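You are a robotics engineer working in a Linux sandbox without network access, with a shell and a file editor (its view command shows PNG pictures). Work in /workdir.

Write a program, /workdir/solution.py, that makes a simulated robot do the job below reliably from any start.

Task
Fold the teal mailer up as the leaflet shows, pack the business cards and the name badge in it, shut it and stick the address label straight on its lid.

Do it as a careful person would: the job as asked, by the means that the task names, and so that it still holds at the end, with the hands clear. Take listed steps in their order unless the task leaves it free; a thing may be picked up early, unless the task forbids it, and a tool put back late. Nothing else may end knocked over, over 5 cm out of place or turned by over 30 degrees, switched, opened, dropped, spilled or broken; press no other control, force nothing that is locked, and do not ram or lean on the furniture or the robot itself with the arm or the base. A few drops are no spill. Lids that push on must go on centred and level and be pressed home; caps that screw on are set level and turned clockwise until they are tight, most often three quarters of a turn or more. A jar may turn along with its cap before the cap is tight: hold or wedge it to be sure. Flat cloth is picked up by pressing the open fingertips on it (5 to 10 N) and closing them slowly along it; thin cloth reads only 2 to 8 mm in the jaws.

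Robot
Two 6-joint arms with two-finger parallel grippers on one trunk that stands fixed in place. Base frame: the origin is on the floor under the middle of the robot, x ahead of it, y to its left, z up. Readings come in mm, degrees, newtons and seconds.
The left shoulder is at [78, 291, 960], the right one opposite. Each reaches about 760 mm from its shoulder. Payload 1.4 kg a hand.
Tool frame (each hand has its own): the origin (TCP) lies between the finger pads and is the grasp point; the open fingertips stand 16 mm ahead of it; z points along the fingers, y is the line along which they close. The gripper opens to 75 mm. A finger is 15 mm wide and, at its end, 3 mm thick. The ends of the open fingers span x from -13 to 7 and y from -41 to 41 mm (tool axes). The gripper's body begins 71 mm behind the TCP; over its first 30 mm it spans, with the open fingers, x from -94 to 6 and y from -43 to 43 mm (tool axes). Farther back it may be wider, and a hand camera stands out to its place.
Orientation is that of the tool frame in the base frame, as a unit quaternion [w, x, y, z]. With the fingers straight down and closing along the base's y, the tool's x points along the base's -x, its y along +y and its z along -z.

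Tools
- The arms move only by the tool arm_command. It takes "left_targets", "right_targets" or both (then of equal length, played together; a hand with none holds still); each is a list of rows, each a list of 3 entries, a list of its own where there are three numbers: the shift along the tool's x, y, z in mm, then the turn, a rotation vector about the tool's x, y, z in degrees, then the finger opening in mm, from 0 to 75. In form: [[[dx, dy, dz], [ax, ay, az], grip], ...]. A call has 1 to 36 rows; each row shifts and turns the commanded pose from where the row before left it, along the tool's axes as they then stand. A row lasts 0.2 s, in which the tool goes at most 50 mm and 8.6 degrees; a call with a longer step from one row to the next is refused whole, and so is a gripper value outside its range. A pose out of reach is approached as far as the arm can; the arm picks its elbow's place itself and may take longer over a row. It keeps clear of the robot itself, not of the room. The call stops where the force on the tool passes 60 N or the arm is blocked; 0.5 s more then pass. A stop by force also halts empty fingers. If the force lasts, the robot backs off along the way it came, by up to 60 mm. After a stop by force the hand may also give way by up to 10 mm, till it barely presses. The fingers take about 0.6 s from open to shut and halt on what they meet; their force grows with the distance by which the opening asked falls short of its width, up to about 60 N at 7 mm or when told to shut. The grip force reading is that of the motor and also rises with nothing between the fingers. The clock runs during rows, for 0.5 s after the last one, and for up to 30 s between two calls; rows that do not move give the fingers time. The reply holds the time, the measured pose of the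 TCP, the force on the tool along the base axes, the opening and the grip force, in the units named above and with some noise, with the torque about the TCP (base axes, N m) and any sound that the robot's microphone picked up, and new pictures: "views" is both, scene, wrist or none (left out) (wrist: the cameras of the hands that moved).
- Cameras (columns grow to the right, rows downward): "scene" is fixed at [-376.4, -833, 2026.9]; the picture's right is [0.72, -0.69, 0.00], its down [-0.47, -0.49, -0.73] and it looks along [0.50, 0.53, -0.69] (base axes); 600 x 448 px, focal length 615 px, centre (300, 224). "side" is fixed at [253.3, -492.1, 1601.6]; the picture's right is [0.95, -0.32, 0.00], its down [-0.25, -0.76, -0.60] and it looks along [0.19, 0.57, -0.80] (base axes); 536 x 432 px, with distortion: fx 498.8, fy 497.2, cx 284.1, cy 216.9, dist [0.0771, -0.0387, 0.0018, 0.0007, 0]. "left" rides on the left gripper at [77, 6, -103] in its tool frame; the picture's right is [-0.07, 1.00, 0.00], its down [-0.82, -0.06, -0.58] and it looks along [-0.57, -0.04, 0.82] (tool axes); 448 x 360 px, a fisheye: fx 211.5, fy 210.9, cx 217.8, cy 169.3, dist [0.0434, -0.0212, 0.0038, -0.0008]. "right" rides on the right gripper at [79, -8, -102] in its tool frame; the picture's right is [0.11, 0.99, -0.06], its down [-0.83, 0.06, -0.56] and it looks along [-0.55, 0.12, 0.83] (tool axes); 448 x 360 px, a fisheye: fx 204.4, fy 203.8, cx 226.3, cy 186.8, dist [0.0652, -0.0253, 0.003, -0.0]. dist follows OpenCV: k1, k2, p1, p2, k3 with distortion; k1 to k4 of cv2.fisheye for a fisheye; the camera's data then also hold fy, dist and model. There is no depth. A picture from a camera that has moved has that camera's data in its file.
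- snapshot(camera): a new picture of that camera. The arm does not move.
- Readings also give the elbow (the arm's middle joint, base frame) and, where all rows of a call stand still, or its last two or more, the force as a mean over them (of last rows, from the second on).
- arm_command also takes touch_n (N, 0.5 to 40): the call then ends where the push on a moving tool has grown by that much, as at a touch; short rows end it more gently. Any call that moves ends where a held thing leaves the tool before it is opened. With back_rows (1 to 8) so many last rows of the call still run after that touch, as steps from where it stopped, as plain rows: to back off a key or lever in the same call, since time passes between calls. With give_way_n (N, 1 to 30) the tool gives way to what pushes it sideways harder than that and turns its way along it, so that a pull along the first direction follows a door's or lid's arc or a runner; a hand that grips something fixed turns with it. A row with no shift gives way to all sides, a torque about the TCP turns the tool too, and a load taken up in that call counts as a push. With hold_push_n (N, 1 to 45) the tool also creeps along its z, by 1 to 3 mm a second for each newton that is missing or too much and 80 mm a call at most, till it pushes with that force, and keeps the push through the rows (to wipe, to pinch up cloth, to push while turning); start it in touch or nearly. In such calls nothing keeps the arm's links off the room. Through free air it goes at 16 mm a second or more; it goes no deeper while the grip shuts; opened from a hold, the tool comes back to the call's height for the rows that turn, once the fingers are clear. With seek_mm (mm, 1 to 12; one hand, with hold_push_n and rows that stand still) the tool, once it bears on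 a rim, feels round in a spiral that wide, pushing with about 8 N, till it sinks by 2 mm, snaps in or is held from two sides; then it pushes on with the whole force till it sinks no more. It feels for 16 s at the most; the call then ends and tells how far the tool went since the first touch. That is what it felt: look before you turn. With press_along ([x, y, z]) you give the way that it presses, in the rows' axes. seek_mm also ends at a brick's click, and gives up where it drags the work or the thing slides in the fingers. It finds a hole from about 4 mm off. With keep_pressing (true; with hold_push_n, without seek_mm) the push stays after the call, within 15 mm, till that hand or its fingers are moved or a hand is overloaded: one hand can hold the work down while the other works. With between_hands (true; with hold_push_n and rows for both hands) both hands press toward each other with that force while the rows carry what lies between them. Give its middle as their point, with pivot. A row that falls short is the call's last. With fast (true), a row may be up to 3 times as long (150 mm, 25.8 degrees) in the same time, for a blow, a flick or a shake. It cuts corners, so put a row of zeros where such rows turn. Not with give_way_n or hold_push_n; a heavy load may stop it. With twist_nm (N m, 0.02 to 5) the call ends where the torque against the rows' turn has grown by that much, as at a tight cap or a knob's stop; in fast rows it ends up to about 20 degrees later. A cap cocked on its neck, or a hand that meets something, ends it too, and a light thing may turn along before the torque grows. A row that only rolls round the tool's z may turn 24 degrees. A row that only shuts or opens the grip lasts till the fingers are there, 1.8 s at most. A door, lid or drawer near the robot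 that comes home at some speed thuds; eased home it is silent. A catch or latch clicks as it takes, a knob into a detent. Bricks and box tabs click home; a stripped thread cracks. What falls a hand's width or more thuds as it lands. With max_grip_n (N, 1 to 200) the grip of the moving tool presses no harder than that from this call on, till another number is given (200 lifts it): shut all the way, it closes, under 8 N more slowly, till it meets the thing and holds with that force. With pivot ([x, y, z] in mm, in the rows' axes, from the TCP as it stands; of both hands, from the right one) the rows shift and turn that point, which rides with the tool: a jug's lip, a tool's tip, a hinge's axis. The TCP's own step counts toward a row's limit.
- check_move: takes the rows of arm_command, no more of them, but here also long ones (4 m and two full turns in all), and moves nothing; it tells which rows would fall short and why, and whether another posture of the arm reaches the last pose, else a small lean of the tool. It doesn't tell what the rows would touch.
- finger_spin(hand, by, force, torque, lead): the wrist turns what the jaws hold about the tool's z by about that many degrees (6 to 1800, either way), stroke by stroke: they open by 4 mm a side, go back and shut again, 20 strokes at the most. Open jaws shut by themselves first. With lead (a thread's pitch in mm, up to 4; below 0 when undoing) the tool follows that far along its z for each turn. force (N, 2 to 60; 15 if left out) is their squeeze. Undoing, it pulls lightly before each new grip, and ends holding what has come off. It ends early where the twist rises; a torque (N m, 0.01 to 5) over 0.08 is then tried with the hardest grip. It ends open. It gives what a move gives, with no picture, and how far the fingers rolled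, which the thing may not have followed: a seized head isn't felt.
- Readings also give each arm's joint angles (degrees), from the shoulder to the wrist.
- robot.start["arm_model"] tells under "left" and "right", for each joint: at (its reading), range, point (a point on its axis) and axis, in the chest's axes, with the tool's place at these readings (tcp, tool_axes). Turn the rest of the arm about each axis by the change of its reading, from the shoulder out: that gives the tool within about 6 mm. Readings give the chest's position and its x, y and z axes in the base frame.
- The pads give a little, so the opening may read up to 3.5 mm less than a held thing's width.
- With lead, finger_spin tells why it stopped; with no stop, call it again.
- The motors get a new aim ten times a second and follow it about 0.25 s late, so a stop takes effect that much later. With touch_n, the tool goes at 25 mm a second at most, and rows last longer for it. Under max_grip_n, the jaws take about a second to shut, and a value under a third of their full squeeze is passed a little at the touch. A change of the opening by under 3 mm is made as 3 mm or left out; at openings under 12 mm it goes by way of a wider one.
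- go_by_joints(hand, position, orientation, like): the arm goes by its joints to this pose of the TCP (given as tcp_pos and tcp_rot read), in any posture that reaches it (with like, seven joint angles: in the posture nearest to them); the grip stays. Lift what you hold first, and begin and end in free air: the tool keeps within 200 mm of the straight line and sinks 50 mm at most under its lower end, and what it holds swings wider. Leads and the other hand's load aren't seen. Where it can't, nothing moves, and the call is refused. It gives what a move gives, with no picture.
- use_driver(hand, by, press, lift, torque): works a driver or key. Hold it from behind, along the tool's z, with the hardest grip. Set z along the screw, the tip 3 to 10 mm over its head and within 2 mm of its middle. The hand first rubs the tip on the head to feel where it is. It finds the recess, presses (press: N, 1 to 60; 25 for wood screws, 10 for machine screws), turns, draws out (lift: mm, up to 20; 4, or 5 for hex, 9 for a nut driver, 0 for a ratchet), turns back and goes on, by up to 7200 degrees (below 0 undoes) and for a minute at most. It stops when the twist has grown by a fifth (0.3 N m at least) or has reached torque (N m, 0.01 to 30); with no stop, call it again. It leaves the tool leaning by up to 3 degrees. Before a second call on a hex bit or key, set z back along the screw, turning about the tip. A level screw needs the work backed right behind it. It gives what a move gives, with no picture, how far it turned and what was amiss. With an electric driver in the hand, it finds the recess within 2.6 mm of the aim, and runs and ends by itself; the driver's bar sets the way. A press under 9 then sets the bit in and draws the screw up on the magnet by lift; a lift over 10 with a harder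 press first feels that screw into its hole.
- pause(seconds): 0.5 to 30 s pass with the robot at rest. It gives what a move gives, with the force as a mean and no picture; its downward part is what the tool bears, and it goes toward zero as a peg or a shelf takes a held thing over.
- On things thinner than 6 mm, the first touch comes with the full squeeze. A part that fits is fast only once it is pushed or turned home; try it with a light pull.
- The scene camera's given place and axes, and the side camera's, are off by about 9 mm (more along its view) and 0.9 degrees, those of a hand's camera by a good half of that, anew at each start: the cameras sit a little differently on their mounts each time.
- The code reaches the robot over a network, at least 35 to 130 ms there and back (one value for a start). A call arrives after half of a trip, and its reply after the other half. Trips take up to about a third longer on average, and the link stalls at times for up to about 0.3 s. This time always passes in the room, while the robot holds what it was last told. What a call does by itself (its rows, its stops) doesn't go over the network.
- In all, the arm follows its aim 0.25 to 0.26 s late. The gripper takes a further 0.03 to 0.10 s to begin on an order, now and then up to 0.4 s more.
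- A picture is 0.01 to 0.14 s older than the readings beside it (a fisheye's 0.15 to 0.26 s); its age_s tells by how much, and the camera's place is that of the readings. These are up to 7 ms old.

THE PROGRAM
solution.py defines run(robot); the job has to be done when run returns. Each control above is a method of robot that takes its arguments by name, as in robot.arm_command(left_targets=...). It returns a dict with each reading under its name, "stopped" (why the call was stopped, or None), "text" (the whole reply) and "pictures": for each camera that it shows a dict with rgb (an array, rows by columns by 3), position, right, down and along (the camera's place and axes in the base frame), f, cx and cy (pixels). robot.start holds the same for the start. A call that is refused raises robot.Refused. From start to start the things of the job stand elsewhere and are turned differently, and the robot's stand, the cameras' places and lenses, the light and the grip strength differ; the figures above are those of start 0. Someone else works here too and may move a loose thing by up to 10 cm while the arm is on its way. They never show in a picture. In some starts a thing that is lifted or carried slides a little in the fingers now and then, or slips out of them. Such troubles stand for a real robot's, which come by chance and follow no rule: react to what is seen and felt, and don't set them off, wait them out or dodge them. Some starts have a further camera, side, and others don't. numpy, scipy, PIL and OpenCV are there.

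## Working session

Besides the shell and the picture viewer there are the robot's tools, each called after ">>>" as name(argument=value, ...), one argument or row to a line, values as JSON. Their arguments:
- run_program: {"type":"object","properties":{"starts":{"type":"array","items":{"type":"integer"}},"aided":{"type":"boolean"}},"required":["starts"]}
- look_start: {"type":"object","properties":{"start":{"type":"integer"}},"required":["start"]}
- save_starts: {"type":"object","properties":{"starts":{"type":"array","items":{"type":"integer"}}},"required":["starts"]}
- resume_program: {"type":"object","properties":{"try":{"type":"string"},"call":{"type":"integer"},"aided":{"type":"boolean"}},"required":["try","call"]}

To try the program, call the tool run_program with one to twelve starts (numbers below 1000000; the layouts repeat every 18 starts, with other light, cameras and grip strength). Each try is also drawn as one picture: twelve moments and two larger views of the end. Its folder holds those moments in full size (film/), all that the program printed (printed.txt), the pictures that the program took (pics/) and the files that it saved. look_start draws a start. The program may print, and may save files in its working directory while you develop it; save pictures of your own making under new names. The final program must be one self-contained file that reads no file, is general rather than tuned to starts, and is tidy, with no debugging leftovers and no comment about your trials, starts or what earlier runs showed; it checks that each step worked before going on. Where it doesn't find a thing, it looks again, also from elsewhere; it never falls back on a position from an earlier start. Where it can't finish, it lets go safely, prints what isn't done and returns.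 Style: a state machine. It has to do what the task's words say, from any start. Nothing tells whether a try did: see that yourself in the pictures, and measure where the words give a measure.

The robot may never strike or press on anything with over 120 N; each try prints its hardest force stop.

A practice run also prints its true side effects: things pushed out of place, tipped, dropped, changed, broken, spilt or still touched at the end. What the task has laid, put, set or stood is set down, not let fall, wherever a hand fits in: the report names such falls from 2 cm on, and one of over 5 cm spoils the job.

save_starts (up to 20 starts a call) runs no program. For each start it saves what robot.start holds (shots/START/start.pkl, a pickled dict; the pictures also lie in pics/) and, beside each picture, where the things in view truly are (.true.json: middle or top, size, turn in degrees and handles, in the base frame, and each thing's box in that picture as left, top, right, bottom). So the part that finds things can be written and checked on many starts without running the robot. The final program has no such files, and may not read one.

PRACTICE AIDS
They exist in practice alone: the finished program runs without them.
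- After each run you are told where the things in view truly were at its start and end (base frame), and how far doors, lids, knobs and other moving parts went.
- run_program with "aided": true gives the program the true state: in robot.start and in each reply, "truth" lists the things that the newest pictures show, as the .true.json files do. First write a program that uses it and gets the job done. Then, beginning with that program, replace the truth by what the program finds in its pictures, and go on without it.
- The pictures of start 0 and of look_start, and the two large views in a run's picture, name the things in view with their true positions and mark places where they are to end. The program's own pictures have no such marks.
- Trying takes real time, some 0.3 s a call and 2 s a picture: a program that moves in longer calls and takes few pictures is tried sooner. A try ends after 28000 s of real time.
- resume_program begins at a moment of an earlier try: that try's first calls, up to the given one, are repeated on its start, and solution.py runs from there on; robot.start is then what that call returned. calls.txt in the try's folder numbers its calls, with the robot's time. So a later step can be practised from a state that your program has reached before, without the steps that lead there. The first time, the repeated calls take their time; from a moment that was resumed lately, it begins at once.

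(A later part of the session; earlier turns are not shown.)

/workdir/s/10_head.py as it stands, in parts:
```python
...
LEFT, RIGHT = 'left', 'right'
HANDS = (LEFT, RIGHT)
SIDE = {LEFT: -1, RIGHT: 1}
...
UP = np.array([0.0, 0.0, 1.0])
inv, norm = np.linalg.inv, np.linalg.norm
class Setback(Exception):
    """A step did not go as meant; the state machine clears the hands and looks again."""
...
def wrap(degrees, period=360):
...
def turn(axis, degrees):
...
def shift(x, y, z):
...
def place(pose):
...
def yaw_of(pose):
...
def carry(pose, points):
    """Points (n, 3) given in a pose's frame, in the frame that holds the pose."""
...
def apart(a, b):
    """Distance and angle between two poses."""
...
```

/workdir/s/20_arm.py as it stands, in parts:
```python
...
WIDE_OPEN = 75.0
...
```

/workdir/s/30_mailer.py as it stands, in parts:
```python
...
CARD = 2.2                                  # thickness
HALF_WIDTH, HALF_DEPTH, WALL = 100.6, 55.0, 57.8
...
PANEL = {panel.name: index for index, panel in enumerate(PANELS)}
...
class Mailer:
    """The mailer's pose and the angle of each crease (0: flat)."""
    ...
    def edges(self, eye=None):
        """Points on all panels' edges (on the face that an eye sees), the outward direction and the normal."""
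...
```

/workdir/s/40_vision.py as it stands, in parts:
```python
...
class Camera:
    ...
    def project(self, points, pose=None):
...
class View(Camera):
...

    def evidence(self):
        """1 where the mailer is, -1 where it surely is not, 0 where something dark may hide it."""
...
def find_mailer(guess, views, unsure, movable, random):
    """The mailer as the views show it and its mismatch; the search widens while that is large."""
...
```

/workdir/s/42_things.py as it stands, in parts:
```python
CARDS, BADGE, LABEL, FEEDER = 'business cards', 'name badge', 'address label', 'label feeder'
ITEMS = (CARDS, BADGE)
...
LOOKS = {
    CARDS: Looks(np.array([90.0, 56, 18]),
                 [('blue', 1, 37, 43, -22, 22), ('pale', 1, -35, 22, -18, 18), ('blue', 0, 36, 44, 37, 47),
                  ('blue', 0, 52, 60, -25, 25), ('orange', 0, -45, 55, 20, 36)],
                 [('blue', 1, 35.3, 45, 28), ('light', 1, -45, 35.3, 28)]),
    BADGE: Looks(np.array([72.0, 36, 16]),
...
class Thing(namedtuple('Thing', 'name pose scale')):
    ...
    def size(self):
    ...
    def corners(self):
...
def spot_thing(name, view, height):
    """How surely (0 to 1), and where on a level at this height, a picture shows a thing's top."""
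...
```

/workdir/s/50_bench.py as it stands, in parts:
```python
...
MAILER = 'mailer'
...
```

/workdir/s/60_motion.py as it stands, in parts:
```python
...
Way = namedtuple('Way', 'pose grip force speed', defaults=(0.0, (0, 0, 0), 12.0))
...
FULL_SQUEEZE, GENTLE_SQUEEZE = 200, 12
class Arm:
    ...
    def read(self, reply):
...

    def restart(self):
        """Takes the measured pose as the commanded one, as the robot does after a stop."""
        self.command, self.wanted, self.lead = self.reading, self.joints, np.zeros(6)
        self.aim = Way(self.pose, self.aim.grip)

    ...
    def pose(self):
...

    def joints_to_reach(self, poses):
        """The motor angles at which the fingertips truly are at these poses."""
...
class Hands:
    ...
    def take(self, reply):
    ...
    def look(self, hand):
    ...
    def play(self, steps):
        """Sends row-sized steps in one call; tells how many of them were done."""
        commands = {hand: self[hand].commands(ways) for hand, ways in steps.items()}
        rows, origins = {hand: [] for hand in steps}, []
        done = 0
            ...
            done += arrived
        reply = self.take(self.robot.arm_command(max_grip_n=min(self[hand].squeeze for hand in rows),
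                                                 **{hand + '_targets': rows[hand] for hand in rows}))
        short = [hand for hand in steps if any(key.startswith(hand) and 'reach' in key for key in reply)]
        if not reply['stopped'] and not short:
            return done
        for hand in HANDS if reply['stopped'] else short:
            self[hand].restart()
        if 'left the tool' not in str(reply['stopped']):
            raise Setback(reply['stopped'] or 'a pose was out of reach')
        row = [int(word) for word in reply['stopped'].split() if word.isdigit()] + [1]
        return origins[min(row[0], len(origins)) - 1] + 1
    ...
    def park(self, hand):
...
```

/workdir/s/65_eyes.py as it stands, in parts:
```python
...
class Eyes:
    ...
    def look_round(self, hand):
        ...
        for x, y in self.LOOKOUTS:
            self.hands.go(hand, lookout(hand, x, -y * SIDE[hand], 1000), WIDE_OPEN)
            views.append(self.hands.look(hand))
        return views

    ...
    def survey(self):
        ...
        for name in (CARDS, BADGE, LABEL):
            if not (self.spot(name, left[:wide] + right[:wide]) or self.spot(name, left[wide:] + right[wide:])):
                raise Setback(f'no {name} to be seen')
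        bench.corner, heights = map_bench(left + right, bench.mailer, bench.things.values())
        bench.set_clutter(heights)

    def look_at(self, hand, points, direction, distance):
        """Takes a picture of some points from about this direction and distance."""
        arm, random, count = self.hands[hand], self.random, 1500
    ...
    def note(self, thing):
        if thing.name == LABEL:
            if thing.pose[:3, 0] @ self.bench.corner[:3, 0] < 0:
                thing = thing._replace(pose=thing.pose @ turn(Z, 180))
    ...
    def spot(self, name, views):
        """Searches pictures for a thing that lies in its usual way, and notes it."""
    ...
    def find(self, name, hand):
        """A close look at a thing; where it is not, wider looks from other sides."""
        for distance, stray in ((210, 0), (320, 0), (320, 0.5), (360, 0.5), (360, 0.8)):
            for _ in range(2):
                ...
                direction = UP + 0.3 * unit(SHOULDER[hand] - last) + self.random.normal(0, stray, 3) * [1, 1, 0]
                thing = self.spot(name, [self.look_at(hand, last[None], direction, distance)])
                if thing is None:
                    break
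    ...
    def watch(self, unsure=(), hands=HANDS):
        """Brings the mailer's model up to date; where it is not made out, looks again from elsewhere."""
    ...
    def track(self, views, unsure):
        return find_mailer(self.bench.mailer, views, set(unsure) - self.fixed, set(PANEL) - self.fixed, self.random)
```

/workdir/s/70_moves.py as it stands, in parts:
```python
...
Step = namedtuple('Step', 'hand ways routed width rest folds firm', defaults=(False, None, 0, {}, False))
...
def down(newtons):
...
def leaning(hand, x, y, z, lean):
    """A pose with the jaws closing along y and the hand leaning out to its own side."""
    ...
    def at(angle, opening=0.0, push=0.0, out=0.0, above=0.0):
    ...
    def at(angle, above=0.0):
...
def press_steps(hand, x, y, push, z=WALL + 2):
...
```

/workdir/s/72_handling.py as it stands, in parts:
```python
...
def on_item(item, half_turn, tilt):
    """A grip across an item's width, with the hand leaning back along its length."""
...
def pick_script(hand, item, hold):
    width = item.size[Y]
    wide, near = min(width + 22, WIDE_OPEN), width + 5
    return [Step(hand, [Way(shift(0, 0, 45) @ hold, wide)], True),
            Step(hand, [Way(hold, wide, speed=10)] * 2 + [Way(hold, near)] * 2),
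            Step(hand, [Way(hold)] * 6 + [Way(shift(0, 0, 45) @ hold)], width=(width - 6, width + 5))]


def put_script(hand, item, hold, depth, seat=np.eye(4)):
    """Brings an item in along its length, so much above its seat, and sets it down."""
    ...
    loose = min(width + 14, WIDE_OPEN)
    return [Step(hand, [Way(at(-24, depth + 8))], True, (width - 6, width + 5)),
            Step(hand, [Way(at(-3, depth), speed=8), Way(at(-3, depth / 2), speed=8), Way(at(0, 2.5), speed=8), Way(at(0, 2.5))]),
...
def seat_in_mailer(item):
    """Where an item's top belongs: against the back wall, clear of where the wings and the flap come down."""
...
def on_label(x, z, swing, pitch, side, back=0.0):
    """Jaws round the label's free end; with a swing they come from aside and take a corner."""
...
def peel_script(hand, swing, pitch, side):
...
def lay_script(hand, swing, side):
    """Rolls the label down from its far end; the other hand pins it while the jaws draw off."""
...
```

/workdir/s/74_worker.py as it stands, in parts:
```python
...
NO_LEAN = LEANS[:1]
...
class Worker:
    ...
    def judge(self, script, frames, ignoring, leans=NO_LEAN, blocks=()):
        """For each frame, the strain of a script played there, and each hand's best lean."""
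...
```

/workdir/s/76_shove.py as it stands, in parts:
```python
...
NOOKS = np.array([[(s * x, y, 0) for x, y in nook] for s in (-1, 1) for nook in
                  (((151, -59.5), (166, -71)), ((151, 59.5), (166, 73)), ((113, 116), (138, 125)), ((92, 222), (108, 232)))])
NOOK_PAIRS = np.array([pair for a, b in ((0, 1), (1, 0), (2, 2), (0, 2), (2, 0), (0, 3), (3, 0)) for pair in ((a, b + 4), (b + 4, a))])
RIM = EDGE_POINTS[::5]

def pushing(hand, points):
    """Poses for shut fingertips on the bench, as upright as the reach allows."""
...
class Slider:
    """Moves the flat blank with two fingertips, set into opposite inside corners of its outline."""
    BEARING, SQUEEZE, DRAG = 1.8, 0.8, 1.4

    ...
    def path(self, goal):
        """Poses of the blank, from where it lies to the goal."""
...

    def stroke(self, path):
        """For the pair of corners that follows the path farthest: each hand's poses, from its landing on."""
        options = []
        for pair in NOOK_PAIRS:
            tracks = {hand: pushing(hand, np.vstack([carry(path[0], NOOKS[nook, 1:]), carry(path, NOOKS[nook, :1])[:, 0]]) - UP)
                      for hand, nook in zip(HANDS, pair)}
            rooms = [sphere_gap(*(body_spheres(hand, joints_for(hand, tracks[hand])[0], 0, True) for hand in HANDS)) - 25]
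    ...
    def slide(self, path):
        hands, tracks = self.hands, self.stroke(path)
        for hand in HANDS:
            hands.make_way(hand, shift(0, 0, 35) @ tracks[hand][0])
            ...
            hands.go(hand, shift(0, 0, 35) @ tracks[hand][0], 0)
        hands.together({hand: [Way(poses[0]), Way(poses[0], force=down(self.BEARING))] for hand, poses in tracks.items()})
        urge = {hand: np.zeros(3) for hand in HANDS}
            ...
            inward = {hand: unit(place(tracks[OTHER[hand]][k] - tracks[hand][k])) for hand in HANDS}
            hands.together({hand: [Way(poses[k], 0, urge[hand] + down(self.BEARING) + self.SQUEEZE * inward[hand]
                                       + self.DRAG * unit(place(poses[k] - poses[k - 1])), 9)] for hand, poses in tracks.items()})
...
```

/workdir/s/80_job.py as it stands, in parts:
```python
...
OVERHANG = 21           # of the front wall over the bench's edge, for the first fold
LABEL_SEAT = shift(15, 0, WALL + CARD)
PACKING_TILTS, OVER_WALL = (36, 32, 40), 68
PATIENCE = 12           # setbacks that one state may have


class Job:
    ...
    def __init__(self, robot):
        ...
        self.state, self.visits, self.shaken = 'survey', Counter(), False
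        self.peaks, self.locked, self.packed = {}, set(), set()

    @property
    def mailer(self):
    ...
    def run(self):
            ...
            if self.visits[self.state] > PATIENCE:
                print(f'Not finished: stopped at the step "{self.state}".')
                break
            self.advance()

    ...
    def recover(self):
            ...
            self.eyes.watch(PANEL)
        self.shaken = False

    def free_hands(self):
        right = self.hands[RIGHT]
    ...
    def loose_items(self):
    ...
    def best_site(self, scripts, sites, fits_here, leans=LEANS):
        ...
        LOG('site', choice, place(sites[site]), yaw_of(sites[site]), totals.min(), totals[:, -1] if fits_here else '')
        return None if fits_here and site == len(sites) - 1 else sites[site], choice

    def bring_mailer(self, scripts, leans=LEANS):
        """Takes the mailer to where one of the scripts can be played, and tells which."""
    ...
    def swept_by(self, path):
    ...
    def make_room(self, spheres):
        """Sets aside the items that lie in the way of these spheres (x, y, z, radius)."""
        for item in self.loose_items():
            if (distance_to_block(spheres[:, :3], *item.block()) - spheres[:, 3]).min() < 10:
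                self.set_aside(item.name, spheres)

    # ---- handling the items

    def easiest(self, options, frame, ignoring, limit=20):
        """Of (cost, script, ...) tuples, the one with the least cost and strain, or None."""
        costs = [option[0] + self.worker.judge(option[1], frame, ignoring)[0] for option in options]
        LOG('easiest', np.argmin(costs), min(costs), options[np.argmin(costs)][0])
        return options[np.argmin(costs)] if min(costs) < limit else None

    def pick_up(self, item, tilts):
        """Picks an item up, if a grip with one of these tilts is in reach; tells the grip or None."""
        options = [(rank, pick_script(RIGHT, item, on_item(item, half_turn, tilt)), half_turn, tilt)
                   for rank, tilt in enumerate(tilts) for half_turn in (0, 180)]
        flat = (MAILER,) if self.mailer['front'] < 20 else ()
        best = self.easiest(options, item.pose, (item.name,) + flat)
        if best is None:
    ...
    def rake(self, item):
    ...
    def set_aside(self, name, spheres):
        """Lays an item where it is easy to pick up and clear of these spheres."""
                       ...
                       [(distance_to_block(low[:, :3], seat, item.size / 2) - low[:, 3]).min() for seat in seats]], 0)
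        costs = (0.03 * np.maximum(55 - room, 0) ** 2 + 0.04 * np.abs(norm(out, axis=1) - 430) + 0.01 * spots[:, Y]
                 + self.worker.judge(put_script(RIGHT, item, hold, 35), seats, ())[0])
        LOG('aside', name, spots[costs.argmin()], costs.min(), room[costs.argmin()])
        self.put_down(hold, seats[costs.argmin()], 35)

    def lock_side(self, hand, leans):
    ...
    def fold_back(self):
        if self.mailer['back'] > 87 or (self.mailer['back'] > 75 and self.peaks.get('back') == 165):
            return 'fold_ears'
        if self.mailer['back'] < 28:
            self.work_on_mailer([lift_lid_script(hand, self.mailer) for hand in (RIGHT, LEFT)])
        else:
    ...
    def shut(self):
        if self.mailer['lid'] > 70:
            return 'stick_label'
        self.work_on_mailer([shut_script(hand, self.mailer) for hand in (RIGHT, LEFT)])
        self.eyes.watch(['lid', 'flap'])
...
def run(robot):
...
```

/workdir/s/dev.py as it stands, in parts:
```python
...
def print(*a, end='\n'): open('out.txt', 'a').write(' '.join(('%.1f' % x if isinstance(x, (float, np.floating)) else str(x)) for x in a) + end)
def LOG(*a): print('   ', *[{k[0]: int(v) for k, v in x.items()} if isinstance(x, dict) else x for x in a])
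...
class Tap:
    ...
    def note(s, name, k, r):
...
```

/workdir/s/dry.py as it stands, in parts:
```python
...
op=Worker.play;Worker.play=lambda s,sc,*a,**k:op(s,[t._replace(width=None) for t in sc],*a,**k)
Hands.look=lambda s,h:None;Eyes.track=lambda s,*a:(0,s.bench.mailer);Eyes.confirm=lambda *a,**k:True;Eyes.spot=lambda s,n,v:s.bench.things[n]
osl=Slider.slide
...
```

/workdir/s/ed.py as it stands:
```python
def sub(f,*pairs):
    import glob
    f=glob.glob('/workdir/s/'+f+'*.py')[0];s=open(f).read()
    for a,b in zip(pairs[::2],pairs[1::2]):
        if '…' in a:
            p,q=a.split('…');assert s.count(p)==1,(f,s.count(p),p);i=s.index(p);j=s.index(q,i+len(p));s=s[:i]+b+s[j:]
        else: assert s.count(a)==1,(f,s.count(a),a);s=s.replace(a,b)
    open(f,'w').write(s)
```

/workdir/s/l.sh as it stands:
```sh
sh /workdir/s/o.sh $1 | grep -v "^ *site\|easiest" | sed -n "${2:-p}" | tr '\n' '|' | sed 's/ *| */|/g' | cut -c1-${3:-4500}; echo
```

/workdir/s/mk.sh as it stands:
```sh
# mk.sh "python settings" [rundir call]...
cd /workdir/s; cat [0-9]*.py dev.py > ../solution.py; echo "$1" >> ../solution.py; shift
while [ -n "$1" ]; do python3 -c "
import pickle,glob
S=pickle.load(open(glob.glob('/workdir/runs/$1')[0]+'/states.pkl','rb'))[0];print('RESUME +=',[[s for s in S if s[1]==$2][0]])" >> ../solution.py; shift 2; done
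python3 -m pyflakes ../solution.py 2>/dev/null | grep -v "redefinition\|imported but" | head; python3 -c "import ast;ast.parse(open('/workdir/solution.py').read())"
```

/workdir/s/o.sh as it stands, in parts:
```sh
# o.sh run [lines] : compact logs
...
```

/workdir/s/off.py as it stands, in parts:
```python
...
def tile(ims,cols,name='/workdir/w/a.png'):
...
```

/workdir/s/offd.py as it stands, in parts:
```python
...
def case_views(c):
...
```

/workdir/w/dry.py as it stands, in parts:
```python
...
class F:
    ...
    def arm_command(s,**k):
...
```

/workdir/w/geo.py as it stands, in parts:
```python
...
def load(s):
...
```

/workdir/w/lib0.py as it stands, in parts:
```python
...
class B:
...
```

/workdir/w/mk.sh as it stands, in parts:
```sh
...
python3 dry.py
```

```bash
cd /workdir/s && cat 42_things.py; sh l.sh 82 p 900
```

```text
CARDS, BADGE, LABEL, FEEDER = 'business cards', 'name badge', 'address label', 'label feeder'
ITEMS = (CARDS, BADGE)
FEEDER_BEHIND_LABEL = 44.0
TINTS = {
    'blue': lambda view: (np.log(view.colour[..., 2] / view.colour[..., :2].max(-1)) - 0.08) / 0.3,
    'orange': lambda view: (np.log(view.red / view.colour[..., 1:].max(-1)) - 0.08) / 0.3,
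    'pale': lambda view: np.minimum((view.red - 0.3) / 0.25, 3 - np.ptp(np.log(view.colour), axis=-1) / 0.12),
    'light': lambda view: (view.red - 0.35) / 0.3}

# How a thing's top looks. A patch is (tint, 1 if it has the tint or 0 if not, x from, x to, y from,
# y to) and is mirrored in y. A border is (tint, 1 if the tint is inside or -1, x from, x to, y).
Looks = namedtuple('Looks', 'size patches borders')
LOOKS = {
    CARDS: Looks(np.array([90.0, 56, 18]),
                 [('blue', 1, 37, 43, -22, 22), ('pale', 1, -35, 22, -18, 18), ('blue', 0, 36, 44, 37, 47),
                  ('blue', 0, 52, 60, -25, 25), ('orange', 0, -45, 55, 20, 36)],
                 [('blue', 1, 35.3, 45, 28), ('light', 1, -45, 35.3, 28)]),
    BADGE: Looks(np.array([72.0, 36, 16]),
                 [('orange', 1, -28, 28, 15, 17), ('orange', 0, -20, 20, -5, 5), ('orange', 1, 32, 35, -12, 12),
                  ('orange', 0, -30, 30, 40, 50), ('orange', 0, 58, 66, -15, 15)],
                 [('orange', -1, -29.6, 29.6, 10.9), ('orange', 1, -36, 36, 18)]),
    LABEL: Looks(np.array([78.0, 56, 0]),
                 [('light', 1, -12, 34, -23, 23), ('light', 0, 0, 90, 35, 50), ('light', 0, 47, 92, -25, 25),
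                  ('pale', 1, -36, 36, 21, 24)],
                 [('light', 1, -39, 39, 28)]),
    FEEDER: Looks(np.array([118.0, 120, 75.5]), [], [])}


class Thing(namedtuple('Thing', 'name pose scale')):
    """A thing seen. Its frame lies in the middle of its top, with x along its length."""

    @property
    def size(self):
        return LOOKS[self.name].size * [self.scale, self.scale, 1]

    def block(self):
        return self.pose @ shift(0, 0, -self.size[Z] / 2), self.size / 2

    def corners(self):
        pose, half = self.block()
        return carry(pose, half * list(itertools.product((-1, 1), repeat=3)))


def patch_points(x0, x1, y0, y1):
    return np.array(list(itertools.product(np.linspace(x0, x1, 4), np.linspace(y0, y1, 4), [0])))


def likeness(name, view, poses):
    """From 0 to 1, how well the picture shows a thing's top at each of these poses."""
    tints = {tint: TINTS[tint](view).clip(0, 1) for tint, *_ in LOOKS[name].patches}
    shares = [1 - np.abs(sample(tints[tint], view.project(carry(poses, patch_points(*area) * [1, mirror, 1])), 0.5) - wanted).mean(-1)
              for tint, wanted, *area in LOOKS[name].patches for mirror in ((1, -1) if area[2] > 0 else (1,))]
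    return np.mean(shares, 0) * np.min(shares, 0)


def fit_thing(guess, views, pose_spread=(15, 15, 1, 0.01, 0.01, 15), reaches=(7, 5, 3, 2, 2)):
    """Fits a thing's pose and size to its borders; also gives the share of them that is seen."""
    name, state, thing = guess.name, np.zeros(7), guess
    spread = np.r_[pose_spread, 1e-3 if name == LABEL else 0.05]
    tints = [{tint: TINTS[tint](view) for tint, *_ in LOOKS[name].borders} for view in views]
    for reach in reaches:
        rows, misses, tried = [], [], 0
        for (view, images), (tint, inside, x0, x1, y) in itertools.product(zip(views, tints), LOOKS[name].borders):
            flat, outward = along_edges([(x0, -y), (x1, -y), (x1, y), (x0, y)], 4)
            points, outward = carry(thing.pose, flat * thing.scale), outward @ thing.pose[:3, :3].T
            if name == BADGE and inside > 0:
                points[((place(view.pose) - points) * outward).sum(1) > 0, Z] -= thing.size[Z]
            pixels, normals, gains = view.across(points, np.cross(thing.pose[:3, 2], outward), outward)
            steps = np.linspace(-1, 1, 21) * max(reach * np.median(norm(gains, axis=1)), 2)
            before, after = (sample(images[tint], pixels[:, None] + (steps[:, None] + d) * normals[:, None], np.nan) for d in (-0.7, 0.7))
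            fall = np.nan_to_num(inside * (before - after))
            found, miss = peaks(fall, fall, steps, 0.1)
            levers = points - place(thing.pose)
            rows.append(np.c_[gains, np.radians(np.cross(levers, gains)), (gains * (flat @ thing.pose[:3, :3].T)).sum(1)][found])
            misses.append(miss[found])
            tried += len(points)
        rows, misses = np.vstack(rows), np.concatenate(misses)
        step, _ = robust_step(rows, misses, state, spread, max(reach / 3, 0.8), 2.5)
        state += step
        thing = Thing(name, nudge(guess.pose, state), guess.scale + state[6])
    return (np.abs(misses - rows @ step) < 1.5).sum() / tried, thing


def spot_thing(name, view, height):
    """How surely (0 to 1), and where on a level at this height, a picture shows a thing's top."""
    tint, _, *area = LOOKS[name].patches[0]
    level = level_points(np.arange(200, 840, 4.0), np.arange(-720, 640, 4.0), height)
    tinted = sample(TINTS[tint](view).clip(0, 1), view.project(level))
    lone = (tinted - cv2.blur(tinted, (27, 27))) * (unit(place(view.pose) - level)[..., Z] > 0.45)
    lone = cv2.blur(lone, (max(1, int(min(area[1] - area[0], area[3] - area[2]) / 5)),) * 2).ravel()
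    anchors = level.reshape(-1, 3)[np.argsort(-lone)[:np.clip((lone > 0.35).sum(), 1, 900)]]
    poses = (shift(*anchors.T)[:, None] @ turn(Z, np.arange(0, 360, 12)) @ shift(*-patch_points(*area).mean(0))).reshape(-1, 4, 4)
    scores, finds = likeness(name, view, poses), []
    for _ in range(4):
        best = scores.argmax()
        share, thing = fit_thing(Thing(name, poses[best], 1.0), [view])
        finds.append((scores[best] * share ** 4, thing))
        scores[norm(place(poses) - place(poses[best]), axis=1) < 60] = 0
    return max(finds, key=lambda find: find[0])


== 082_start5|#517 t1093 fold_flap|#517 t1093 shut|leans {'l': 0, 'r': -18}|.525 l e1,-2,0 w0.0 M0,0/0/0|.529 l e-1,-3,1 w0.0 M0,-2/1/0|.533 l e-2,-3,-1 w0.0 M0,-2/1/0|.540 r e-1,1,-1 w45.4 M0,-2/1/0|.544 r e-4,3,9 w41.6 M-2,-1/1/0 LID=5 fl=107|.548 r e-6,2,7 w37.8 M-3,-1/1/0 LID=15 fl=114|.552 r e-4,0,2 w41.0 M-4,2/1/0 LID=58 fl=113|.556 r e-4,1,0 w48.6 M-4,3/1/0 LID=80 fl=101|.560 r e-4,4,1 w53.1 M-5,4/2/0 LID=85 fl=94|.564 r e-2,6,0 w61.8 M-4,-6/3/0 LID=92 fl=88|.569 r e-2,-1,-3 w62.1 M-5,-13/5/0 LID=92 fl=88|.573 l e-1,-3,-2 w0.0 M-5,-13/5/0 LID=92 fl=88|.577 l e0,-1,0 w0.0 M-5,-13/5/0 LID=92 fl=88|T 414,-2,757/-75 fr=89 ba=91 LID=92 fl=88 lfe=90 lbe=90 lw=103 lo=90 lt=88 li=92 rfe=90 rbe=90 rw=103 ro=90 rt=88 ri=92|#581 t1154 shut|#581 t1154 stick_label|label 0 1 90 30|.588 l e0,0,1 w26.6 M0,0/0/0|.592 l e0,1,1 w23.4 M0,0/0/0|.596 l e0,0,1 w0.3 M0,0/0/0|~#597 address label [430 -14 
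```

```bash
cd /workdir/s && cat > /tmp/v.py <<'E'
exec(open('offd.py').read())
ims=[]
for c in cases():
    if c['state'] in('pack','fold_wings') and len(c['views'])==2:
        m=Mailer(*c['truth']);o=[]
        for v in case_views(c):
            for n in ITEMS:
                sc,t=spot_thing(n,v,place(m.pose)[Z]+LOOKS[n].size[Z]);o.append('%s%.2f@%d,%d'%(n[0],sc,*place(inv(m.pose)@t.pose)[:2]))
            u=v.project(place(m.pose)+[0,0,20]);ims.append(cv2.resize(cv2.getRectSubPix(np.uint8(255*(v.colour/1.1).clip(0,1)**.75),(150,130),tuple(u)),None,fx=1.2,fy=1.2))
        print(c['id'],*o)
tile(ims[:18],6)
E
python3 /tmp/v.py
```

```text
62_4_525 b0.00@-277,-189 n0.00@-230,-176 b0.00@139,-174 n0.00@169,301
62_4_559 b0.15@24,-3 n0.00@424,-81 b0.99@33,3 n0.01@338,-6
62_4_587 b0.00@-581,168 n0.03@-39,14 b0.97@33,2 n0.43@-39,16
63_12_383 b0.30@38,1 n0.00@-475,387 b0.82@32,2 n0.00@213,340
63_12_404 b0.00@-353,356 n0.09@-34,15 b0.87@33,4 n0.76@-40,15
63_12_427 b0.86@36,0 n0.25@-35,10 b0.87@30,2 n0.83@-43,14
63_12_448 b0.85@36,0 n0.36@-35,10 b0.60@31,2 n0.91@-43,14
79_5_432 b0.32@35,3 n0.00@265,-140 b0.95@31,6 n0.00@116,-242
79_5_468 b0.00@-101,-7 n0.22@-35,12 b0.91@31,6 n0.38@-41,14
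79_5_482 b0.96@34,5 n0.15@-37,12 b0.97@32,5 n0.77@-40,13
79_5_495 b0.92@33,4 n0.14@-37,12 b0.77@30,5 n0.62@-43,13
```

View /workdir/w/a.png

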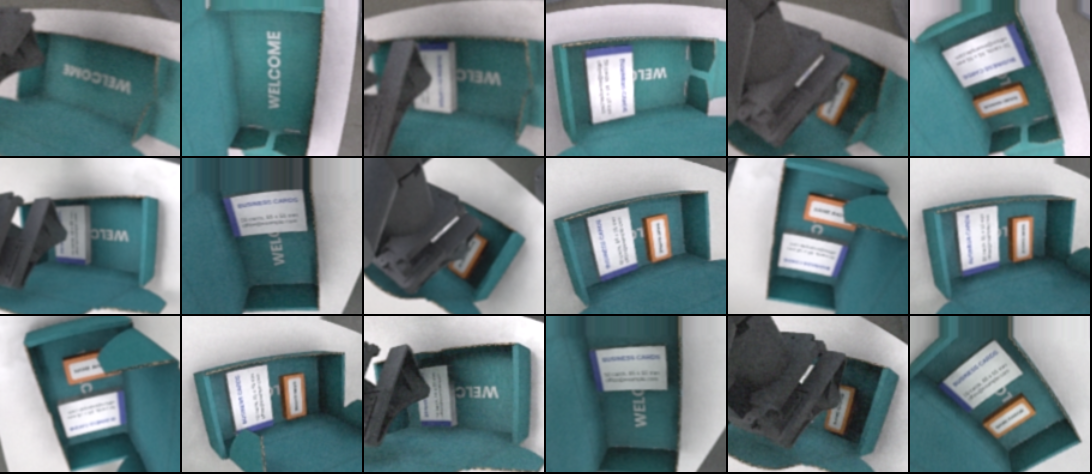

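```bash
cd /workdir/s && cat > /tmp/e.py <<'E'
from ed import sub
sub('40','''    def evidence(self):''','''    def overlook(self, thing):
        """Takes it as unknown whether the mailer is behind a thing."""
        hull = cv2.convexHull(np.int32(self.project(thing._replace(scale=1.3 * thing.scale).corners())))
        self.not_teal &= cv2.fillConvexPoly(np.ones(self.red.shape, np.uint8), hull, 0) > 0

    def evidence(self):''')
sub('60','''        commands = {hand: self[hand].commands(ways) for hand, ways in steps.items()}
''','''        before = {hand: self[hand].command for hand in steps}
        commands = {hand: self[hand].commands(ways) for hand, ways in steps.items()}
''','''        reply = self.take(self.robot.arm_command(…        short =''','''        try:
            reply = self.take(self.robot.arm_command(max_grip_n=min(self[hand].squeeze for hand in rows),
                                                     **{hand + '_targets': rows[hand] for hand in rows}))
        except self.robot.Refused as refusal:
            for hand, command in before.items():
                self[hand].restart(command)
            raise Setback(f'a move was refused: {refusal}') from refusal
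''','''        row = [int(word)''','''        if self[RIGHT].has_lost_item():
            raise Setback(f'the {self[RIGHT].load.name} slipped')
        row = [int(word)''','''    def restart(self):''','''    def restart(self, command=None):''','''        self.command, self.wanted, self.lead = self.reading, self.joints, np.zeros(6)
''','''        self.command = self.reading if command is None else command
        self.wanted, self.lead = self.joints, np.zeros(6)
''','''    def joints_to_reach(''','''    def held(self):
        """The thing held, posed in the base frame."""
        return self.load._replace(pose=self.pose @ self.load.pose)

    def has_lost_item(self):
        return self.load is not None and self.width < 10

    def joints_to_reach(''')
sub('65','''    def look_at(self, hand, points, direction, distance):
        """Takes a picture of some points from about this direction and distance."""''','''    def aim(self, hand, points, direction, distance):
        """Aims a hand's camera at some points from about this direction and distance."""''',
'''WIDE_OPEN)
        return self.hands.look(hand)
''','''WIDE_OPEN)
''','''                thing = self.spot(name, [self.look_at(hand, last[None], direction, distance)])
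''','''                self.aim(hand, last[None], direction, distance)
                thing = self.spot(name, [self.hands.look(hand)], last[Z])
''','''    def spot(self, name, views):…        score, thing''','''    def spot(self, name, views, top):
        """Searches pictures for a thing whose top lies at this height, and notes it."""
''','''            if not (self.spot(name, left[:wide] + right[:wide]) or self.spot(name, left[wide:] + right[wide:])):
                raise Setback(f'no {name} to be seen')
''','''            top = bench.height + LOOKS[FEEDER if name == LABEL else name].size[Z]
            if not (self.spot(name, left[:wide] + right[:wide], top) or self.spot(name, left[wide:] + right[wide:], top)):
                raise Setback(f'no {name} to be seen')
''','''        if thing.name == LABEL:
''','''        if thing.name == LABEL and place(thing.pose)[Z] > self.bench.height + LOOKS[FEEDER].size[Z] - 7:
''','''        for distance, stray in ((210, 0)''','''        top = place(self.bench.things[name].pose)[Z]
        for distance, stray in ((210, 0)''','''[self.hands.look(hand)], last[Z])''','''[self.hands.look(hand)], top)''',
'''    def watch(…        raise Setback('the mailer is not''','''    def watch(self, unsure=()):
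        """The free hands bring the mailer's model up to date, from other places where need be; gives their views."""
        seen = self.bench.mailer
        free = sorted((hand for hand in HANDS if self.hands[hand].load is None), key=lambda hand: apart(self.hands[hand].pose, seen.pose))
        for stray in (0, 0.2, 0.4, 0.6):
            aimed_at, points = seen, seen.edges()[0][::10]
            for hand in free:
                self.aim(hand, points, self.random.normal((-0.35, -0.7 * SIDE[hand], 1), (stray, stray, 0)),
                         150 + 0.28 * norm(np.ptp(points, axis=0)) + 100 * stray)
            views = [self.hands.look(hand) for hand in free]
            error, seen = self.track(views, unsure)
            if error < 0.12:
                self.bench.mailer = seen
                if apart(seen.pose, aimed_at.pose)[0] < 40:
                    return views
''','''        return find_mailer(''','''        held = [self.hands[hand].held() for hand in HANDS if self.hands[hand].load]
        for view, thing in itertools.product(views, [*self.bench.things.values(), *held]):
            view.overlook(thing)
        return find_mailer(''')
sub('72','''            Step(hand, [Way(hold, wide, speed=10)] * 2 + [Way(hold, near)] * 2),
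            Step(hand, [Way(hold)] * 6 + [Way(shift(0, 0, 45) @ hold)], width=(width - 6, width + 5))]''',
'''            Step(hand, [Way(hold, wide, speed=10)] * 2 + [Way(hold, near)] * 2),
            Step(hand, [Way(hold)] * 6, width=(width - 6, width + 5)),
            Step(hand, [Way(shift(0, 0, 45) @ hold)], width=(10, WIDE_OPEN))]''',
'''[Way(at(-24, depth + 8))], True, (width - 6, width + 5))''','''[Way(at(-24, depth + 8))], True, (10, WIDE_OPEN))''',
'''    width = item.size[Y]
    loose = min(width + 14, WIDE_OPEN)''','''    loose = min(item.size[Y] + 14, WIDE_OPEN)''')
sub('76','''RIM = EDGE''','''SPOTS = np.array([[(x, y, 2)] * 2 for x, y in ((-150, 0), (150, 0), (-70, -80), (70, -80), (-70, 190), (70, 190), (0, 245), (0, 40))], float)
SPOT_PAIRS = np.argwhere(norm(SPOTS[:, None, 0] - SPOTS[:, 0], axis=-1) > 200)
RIM = EDGE''','''opposite inside corners of its outline."""
    BEARING, SQUEEZE, DRAG = 1.8, 0.8, 1.4''','''opposite inside corners of its outline or else pressed on it."""
    DRAG = 1.4''','''    def stroke(self, path):
        """For the pair of corners that follows the path farthest: each hand's poses, from its landing on."""''','''    def stroke(self, path, holds):
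        """For the pair of holds that follows the path farthest: each hand's poses, from its landing on; or None."""''',
'''        for pair in NOOK_PAIRS:
            tracks = {hand: pushing(hand, np.vstack([carry(path[0], NOOKS[nook, 1:]), carry(path, NOOKS[nook, :1])[:, 0]]) - UP)
                      for hand, nook in zip(HANDS, pair)}''','''        for pair in holds:
            tracks = {hand: pushing(hand, np.vstack([carry(path[0], [landing]), carry(path, [seat])[:, 0]]) - UP)
                      for hand, (seat, landing) in zip(HANDS, pair)}''',
'''        if count < 3:…    def slide(''','''        return {hand: poses[:count] for hand, poses in tracks.items()} if count >= 3 else None

''','''        hands, tracks = self.hands, self.stroke(path)
''','''        hands, tracks, bearing, squeeze = self.hands, self.stroke(path, NOOKS[NOOK_PAIRS]), 1.8, 0.8
        if tracks is None:
            tracks, bearing, squeeze = self.stroke(path[:5], SPOTS[SPOT_PAIRS]), 5, 0
        if tracks is None:
            raise Setback('the blank offers the fingertips no hold')
''','''force=down(self.BEARING))''','''force=down(bearing))''','''down(self.BEARING) + self.SQUEEZE''','''down(bearing) + squeeze''')
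sub('80','''PATIENCE = 12           # setbacks that one state may have
''','''PATIENCE = 14           # visits that one state may have
''','''        self.peaks, self.locked, self.packed = {}, set(), set()
''','''        self.peaks, self.locked, self.packed = {}, set(), set()
        self.label_grip = self.label_home = None
''','''                print(f'Not finished: stopped at the step "{self.state}".')
                break
''','''                self.give_up()
                return
''','''        self.shaken = False

    def free_hands(self):…        for hand in sorted(HANDS''','''        if self.hands[RIGHT].load:
            self.lay_aside(self.swept_by(self.mailer.pose[None]))
        self.shaken = False

    def give_up(self):
        print('Not done:', ', '.join(STATES[STATES.index(self.state):]).replace('_', ' '))
        for step in (self.recover, self.return_label, lambda: self.hands.park(LEFT), lambda: self.hands.park(RIGHT)):
            try:
                step()
            except Setback as setback:
                print(f'letting go: {setback}')

    def free_hands(self):
        if self.hands[RIGHT].has_lost_item():
            item, self.hands[RIGHT].load = self.hands[RIGHT].held(), None
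            self.eyes.note(item._replace(pose=shift(*place(item.pose)[:2], self.bench.height + item.size[Z])))
''','''PATIENCE = 14 ''','''STATES = ('survey', 'lay_out_blank', 'fold_front', 'fold_back', 'fold_ears', 'fold_sides', 'pack',
          'fold_wings', 'fold_flap', 'shut', 'take_label', 'stick_label', 'press_label', 'inspect')
PATIENCE = 14 ''',
'''tells the grip or None."""''','''tells whether one was."""''','''on_item(item, half_turn, tilt)), half_turn, tilt)''','''on_item(item, half_turn, tilt)), tilt)''',
'''            return None
        _, script, half_turn, tilt = best''','''            return False
        _, script, tilt = best''','''        hold = on_item(item, 0, tilt)…    def rake(''','''        self.hands[RIGHT].load = item._replace(pose=inv(on_item(item, 0, tilt)))
        del self.bench.things[item.name]
        return True

    def put_down(self, seat, depth):
        item = self.hands[RIGHT].load
        *lower, leave = put_script(RIGHT, item, inv(item.pose), depth)
        self.worker.play(lower, seat)
        self.hands[RIGHT].load, self.hands[RIGHT].squeeze = None, FULL_SQUEEZE
        self.eyes.note(item._replace(pose=seat))
        self.worker.play([leave], seat)

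''','''            hold = self.pick_up(item, (20…        spots = level''','''            if self.pick_up(item, (20, 30, 10, 0, 38, -10, 45)):
                self.lay_aside(spheres)
                return
            self.rake(item)
        raise Setback(f'the {name} cannot be picked up')

    def lay_aside(self, spheres):
        item = self.hands[RIGHT].load
''','''+ 0.01 * spots[:, Y]
                 + self.worker.judge(put_script(RIGHT, item, hold, 35)''','''+ 0.04 * np.abs(spots[:, Y] + 440)
                 + self.worker.judge(put_script(RIGHT, item, inv(item.pose), 35)''','''self.put_down(hold, seats[costs.argmin()], 35)
''','''self.put_down(seats[costs.argmin()], 35)

    def is_inside(self, item):
        return (np.abs(place(inv(self.mailer.pose) @ item.pose)[:2]) < (HALF_WIDTH, HALF_DEPTH)).all()

    def return_label(self):
        if self.hands[LEFT].load:
            self.worker.play(sum(lay_script(LEFT, *self.label_grip), []), self.label_home)
            self.hands[LEFT].load = None
''','''                return 'fold_ears'
''','''                return 'fold_ears'
        self.eyes.fixed.update(name for name in PANEL if name.endswith('ear'))
''','''        for item in self.loose_items():
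            seat = seat_in_mailer(item)…        return 'fold_wings'
''','''        for item in self.loose_items():
            self.hands.park(LEFT)
            item = self.eyes.find(item.name, RIGHT)
            if self.is_inside(item):
                self.packed.add(item.name)
                del self.bench.things[item.name]
                return 'pack'
            seat = seat_in_mailer(item)
            self.bring_mailer([put_script(RIGHT, item, on_item(item, 0, PACKING_TILTS[0]), OVER_WALL, seat)], NO_LEAN)
            if self.pick_up(item, PACKING_TILTS):
                self.eyes.watch()
                self.hands.park(LEFT)
                self.put_down(self.mailer.pose @ seat, OVER_WALL)
                self.eyes.watch()
            else:
                self.set_aside(item.name, self.swept_by(self.mailer.pose[None]) + [0, 0, 0, 15 * self.visits['pack']])
            return 'pack'
''','''            return 'stick_label'
''','''            return 'take_label'
''','''    def stick_label(self):…def run(robot)''','''    def lay_strains(self, swing, side):
        """How hard it is to lay the label with this grip, from the front and from the back."""
        return self.worker.judge(sum(lay_script(LEFT, swing, side), []), self.mailer.pose @ LABEL_SEATS, (MAILER,))[0]

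    def take_label(self):
        self.hands.park(RIGHT)
        label = self.eyes.find(LABEL, LEFT)
        options = []
        for swing, side in itertools.product(range(-75, 76, 15), (1, -1)):
            cost = self.lay_strains(swing, side).min() + 0.25 * abs(swing)
            options += [(cost + 0.4 * (pitch - 30), peel_script(LEFT, swing, pitch, side), swing, side) for pitch in range(30, 56, 5)]
        _, peel, swing, side = self.easiest(options, label.pose, (LABEL,), np.inf)
        LOG('label', swing, side, self.lay_strains(swing, side), self.worker.judge(peel, label.pose, (LABEL,))[0])
        self.worker.play(peel, label.pose)
        self.hands[LEFT].load = label._replace(pose=inv(on_label(-27, 0, swing, 0, side)))
        self.label_grip, self.label_home = (swing, side), self.bench.things.pop(LABEL).pose
        self.hands.look(LEFT)
        return 'stick_label'

    def stick_label(self):
        if self.hands[LEFT].load is None:
            return 'press_label'
        seat = LABEL_SEATS[self.lay_strains(*self.label_grip).argmin()]
        hover, lay, leave = lay_script(LEFT, *self.label_grip)
        self.worker.play(hover, self.mailer.pose @ seat)
        self.hands.look(LEFT)
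        self.eyes.watch()
        self.worker.play(hover + lay, self.mailer.pose @ seat)
        self.eyes.note(self.hands[LEFT].load._replace(pose=self.mailer.pose @ seat))
        self.hands[LEFT].load = None
        high, on = (leaning(RIGHT, *place(seat @ shift(16, 0, z)), 0.9) for z in (35, 1))
        self.worker.play([Step(RIGHT, [Way(high), Way(on), Way(on, force=down(6))], True)], self.mailer.pose)
        self.worker.play(leave, self.mailer.pose @ seat)
        self.worker.play([Step(RIGHT, [Way(on), Way(high)])], self.mailer.pose)
        return 'press_label'

    def press_label(self):
        self.hands.park(LEFT)
        seat = inv(self.mailer.pose) @ self.eyes.find(LABEL, RIGHT).pose
        for x, y in ((-5, 0), (-28, -16), (-28, 16), (28, 16), (28, -16)):
            self.worker.play(press_steps(RIGHT, *place(seat @ shift(x, y, 0))[:2], 5), self.mailer.pose)
        return 'inspect'

    def inspect(self):
        label = self.eyes.find(LABEL, RIGHT)
        self.eyes.watch(['lid'])
        if self.mailer['lid'] < 80:
            print('Not done: the lid has come open.')
        askew = wrap(yaw_of(label.pose) - yaw_of(self.mailer.pose), 90)
        LOG('askew', askew, place(inv(self.mailer.pose) @ label.pose))
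        if abs(askew) > 8:
            print(f'Not done: the label sits {abs(askew):.0f} degrees askew.')
        return 'done'


''','''LABEL_SEAT = shift(15, 0, WALL + CARD)''','''LABEL_SEATS = shift(15, 0, WALL + CARD) @ turn(Z, np.array([90, -90]))''')
s=open('dry.py').read().replace("Eyes.spot=lambda s,n,v:","Eyes.spot=lambda s,n,v,t:");open('dry.py','w').write(s)
E
PYTHONPATH=. python3 /tmp/e.py; sh mk.sh "PATIENCE=8"; python3 dry.py 83 13 227 2>&1 | tail -5
```

```text
lay_out_blank lay_out_blank lay_out_blank fold_front fold_front fold_back fold_back fold_back fold_ears fold_ears fold_ears fold_sides fold_sides fold_sides pack pack pack pack pack fold_wings fold_wings fold_wings fold_flap fold_flap shut shut take_label stick_label press_label inspect 249
```

```bash
cd /workdir/s && cat > /tmp/e.py <<'E'
from ed import sub
sub('80','''            seat = seat_in_mailer(item)
            self.bring_mailer([put_script(RIGHT, item, on_item(item, 0, PACKING_TILTS[0]), OVER_WALL, seat)], NO_LEAN)
            if self.pick''','''            elif self.pick''','''                del self.bench.things[item.name]
                return 'pack'
''','''                del self.bench.things[item.name]
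''','''        for item in self.loose_items():
            self.hands.park(LEFT)
''','''        for item in self.loose_items():
            seat = seat_in_mailer(item)
            self.bring_mailer([put_script(RIGHT, item, on_item(item, 0, PACKING_TILTS[0]), OVER_WALL, seat)], NO_LEAN)
            self.hands.park(LEFT)
''','costs[few] + 6 + 0.5','costs[few] + 10 + 0.5')
E
PYTHONPATH=. python3 /tmp/e.py; sh mk.sh "PATIENCE=8"
```

```text
(no output)
```

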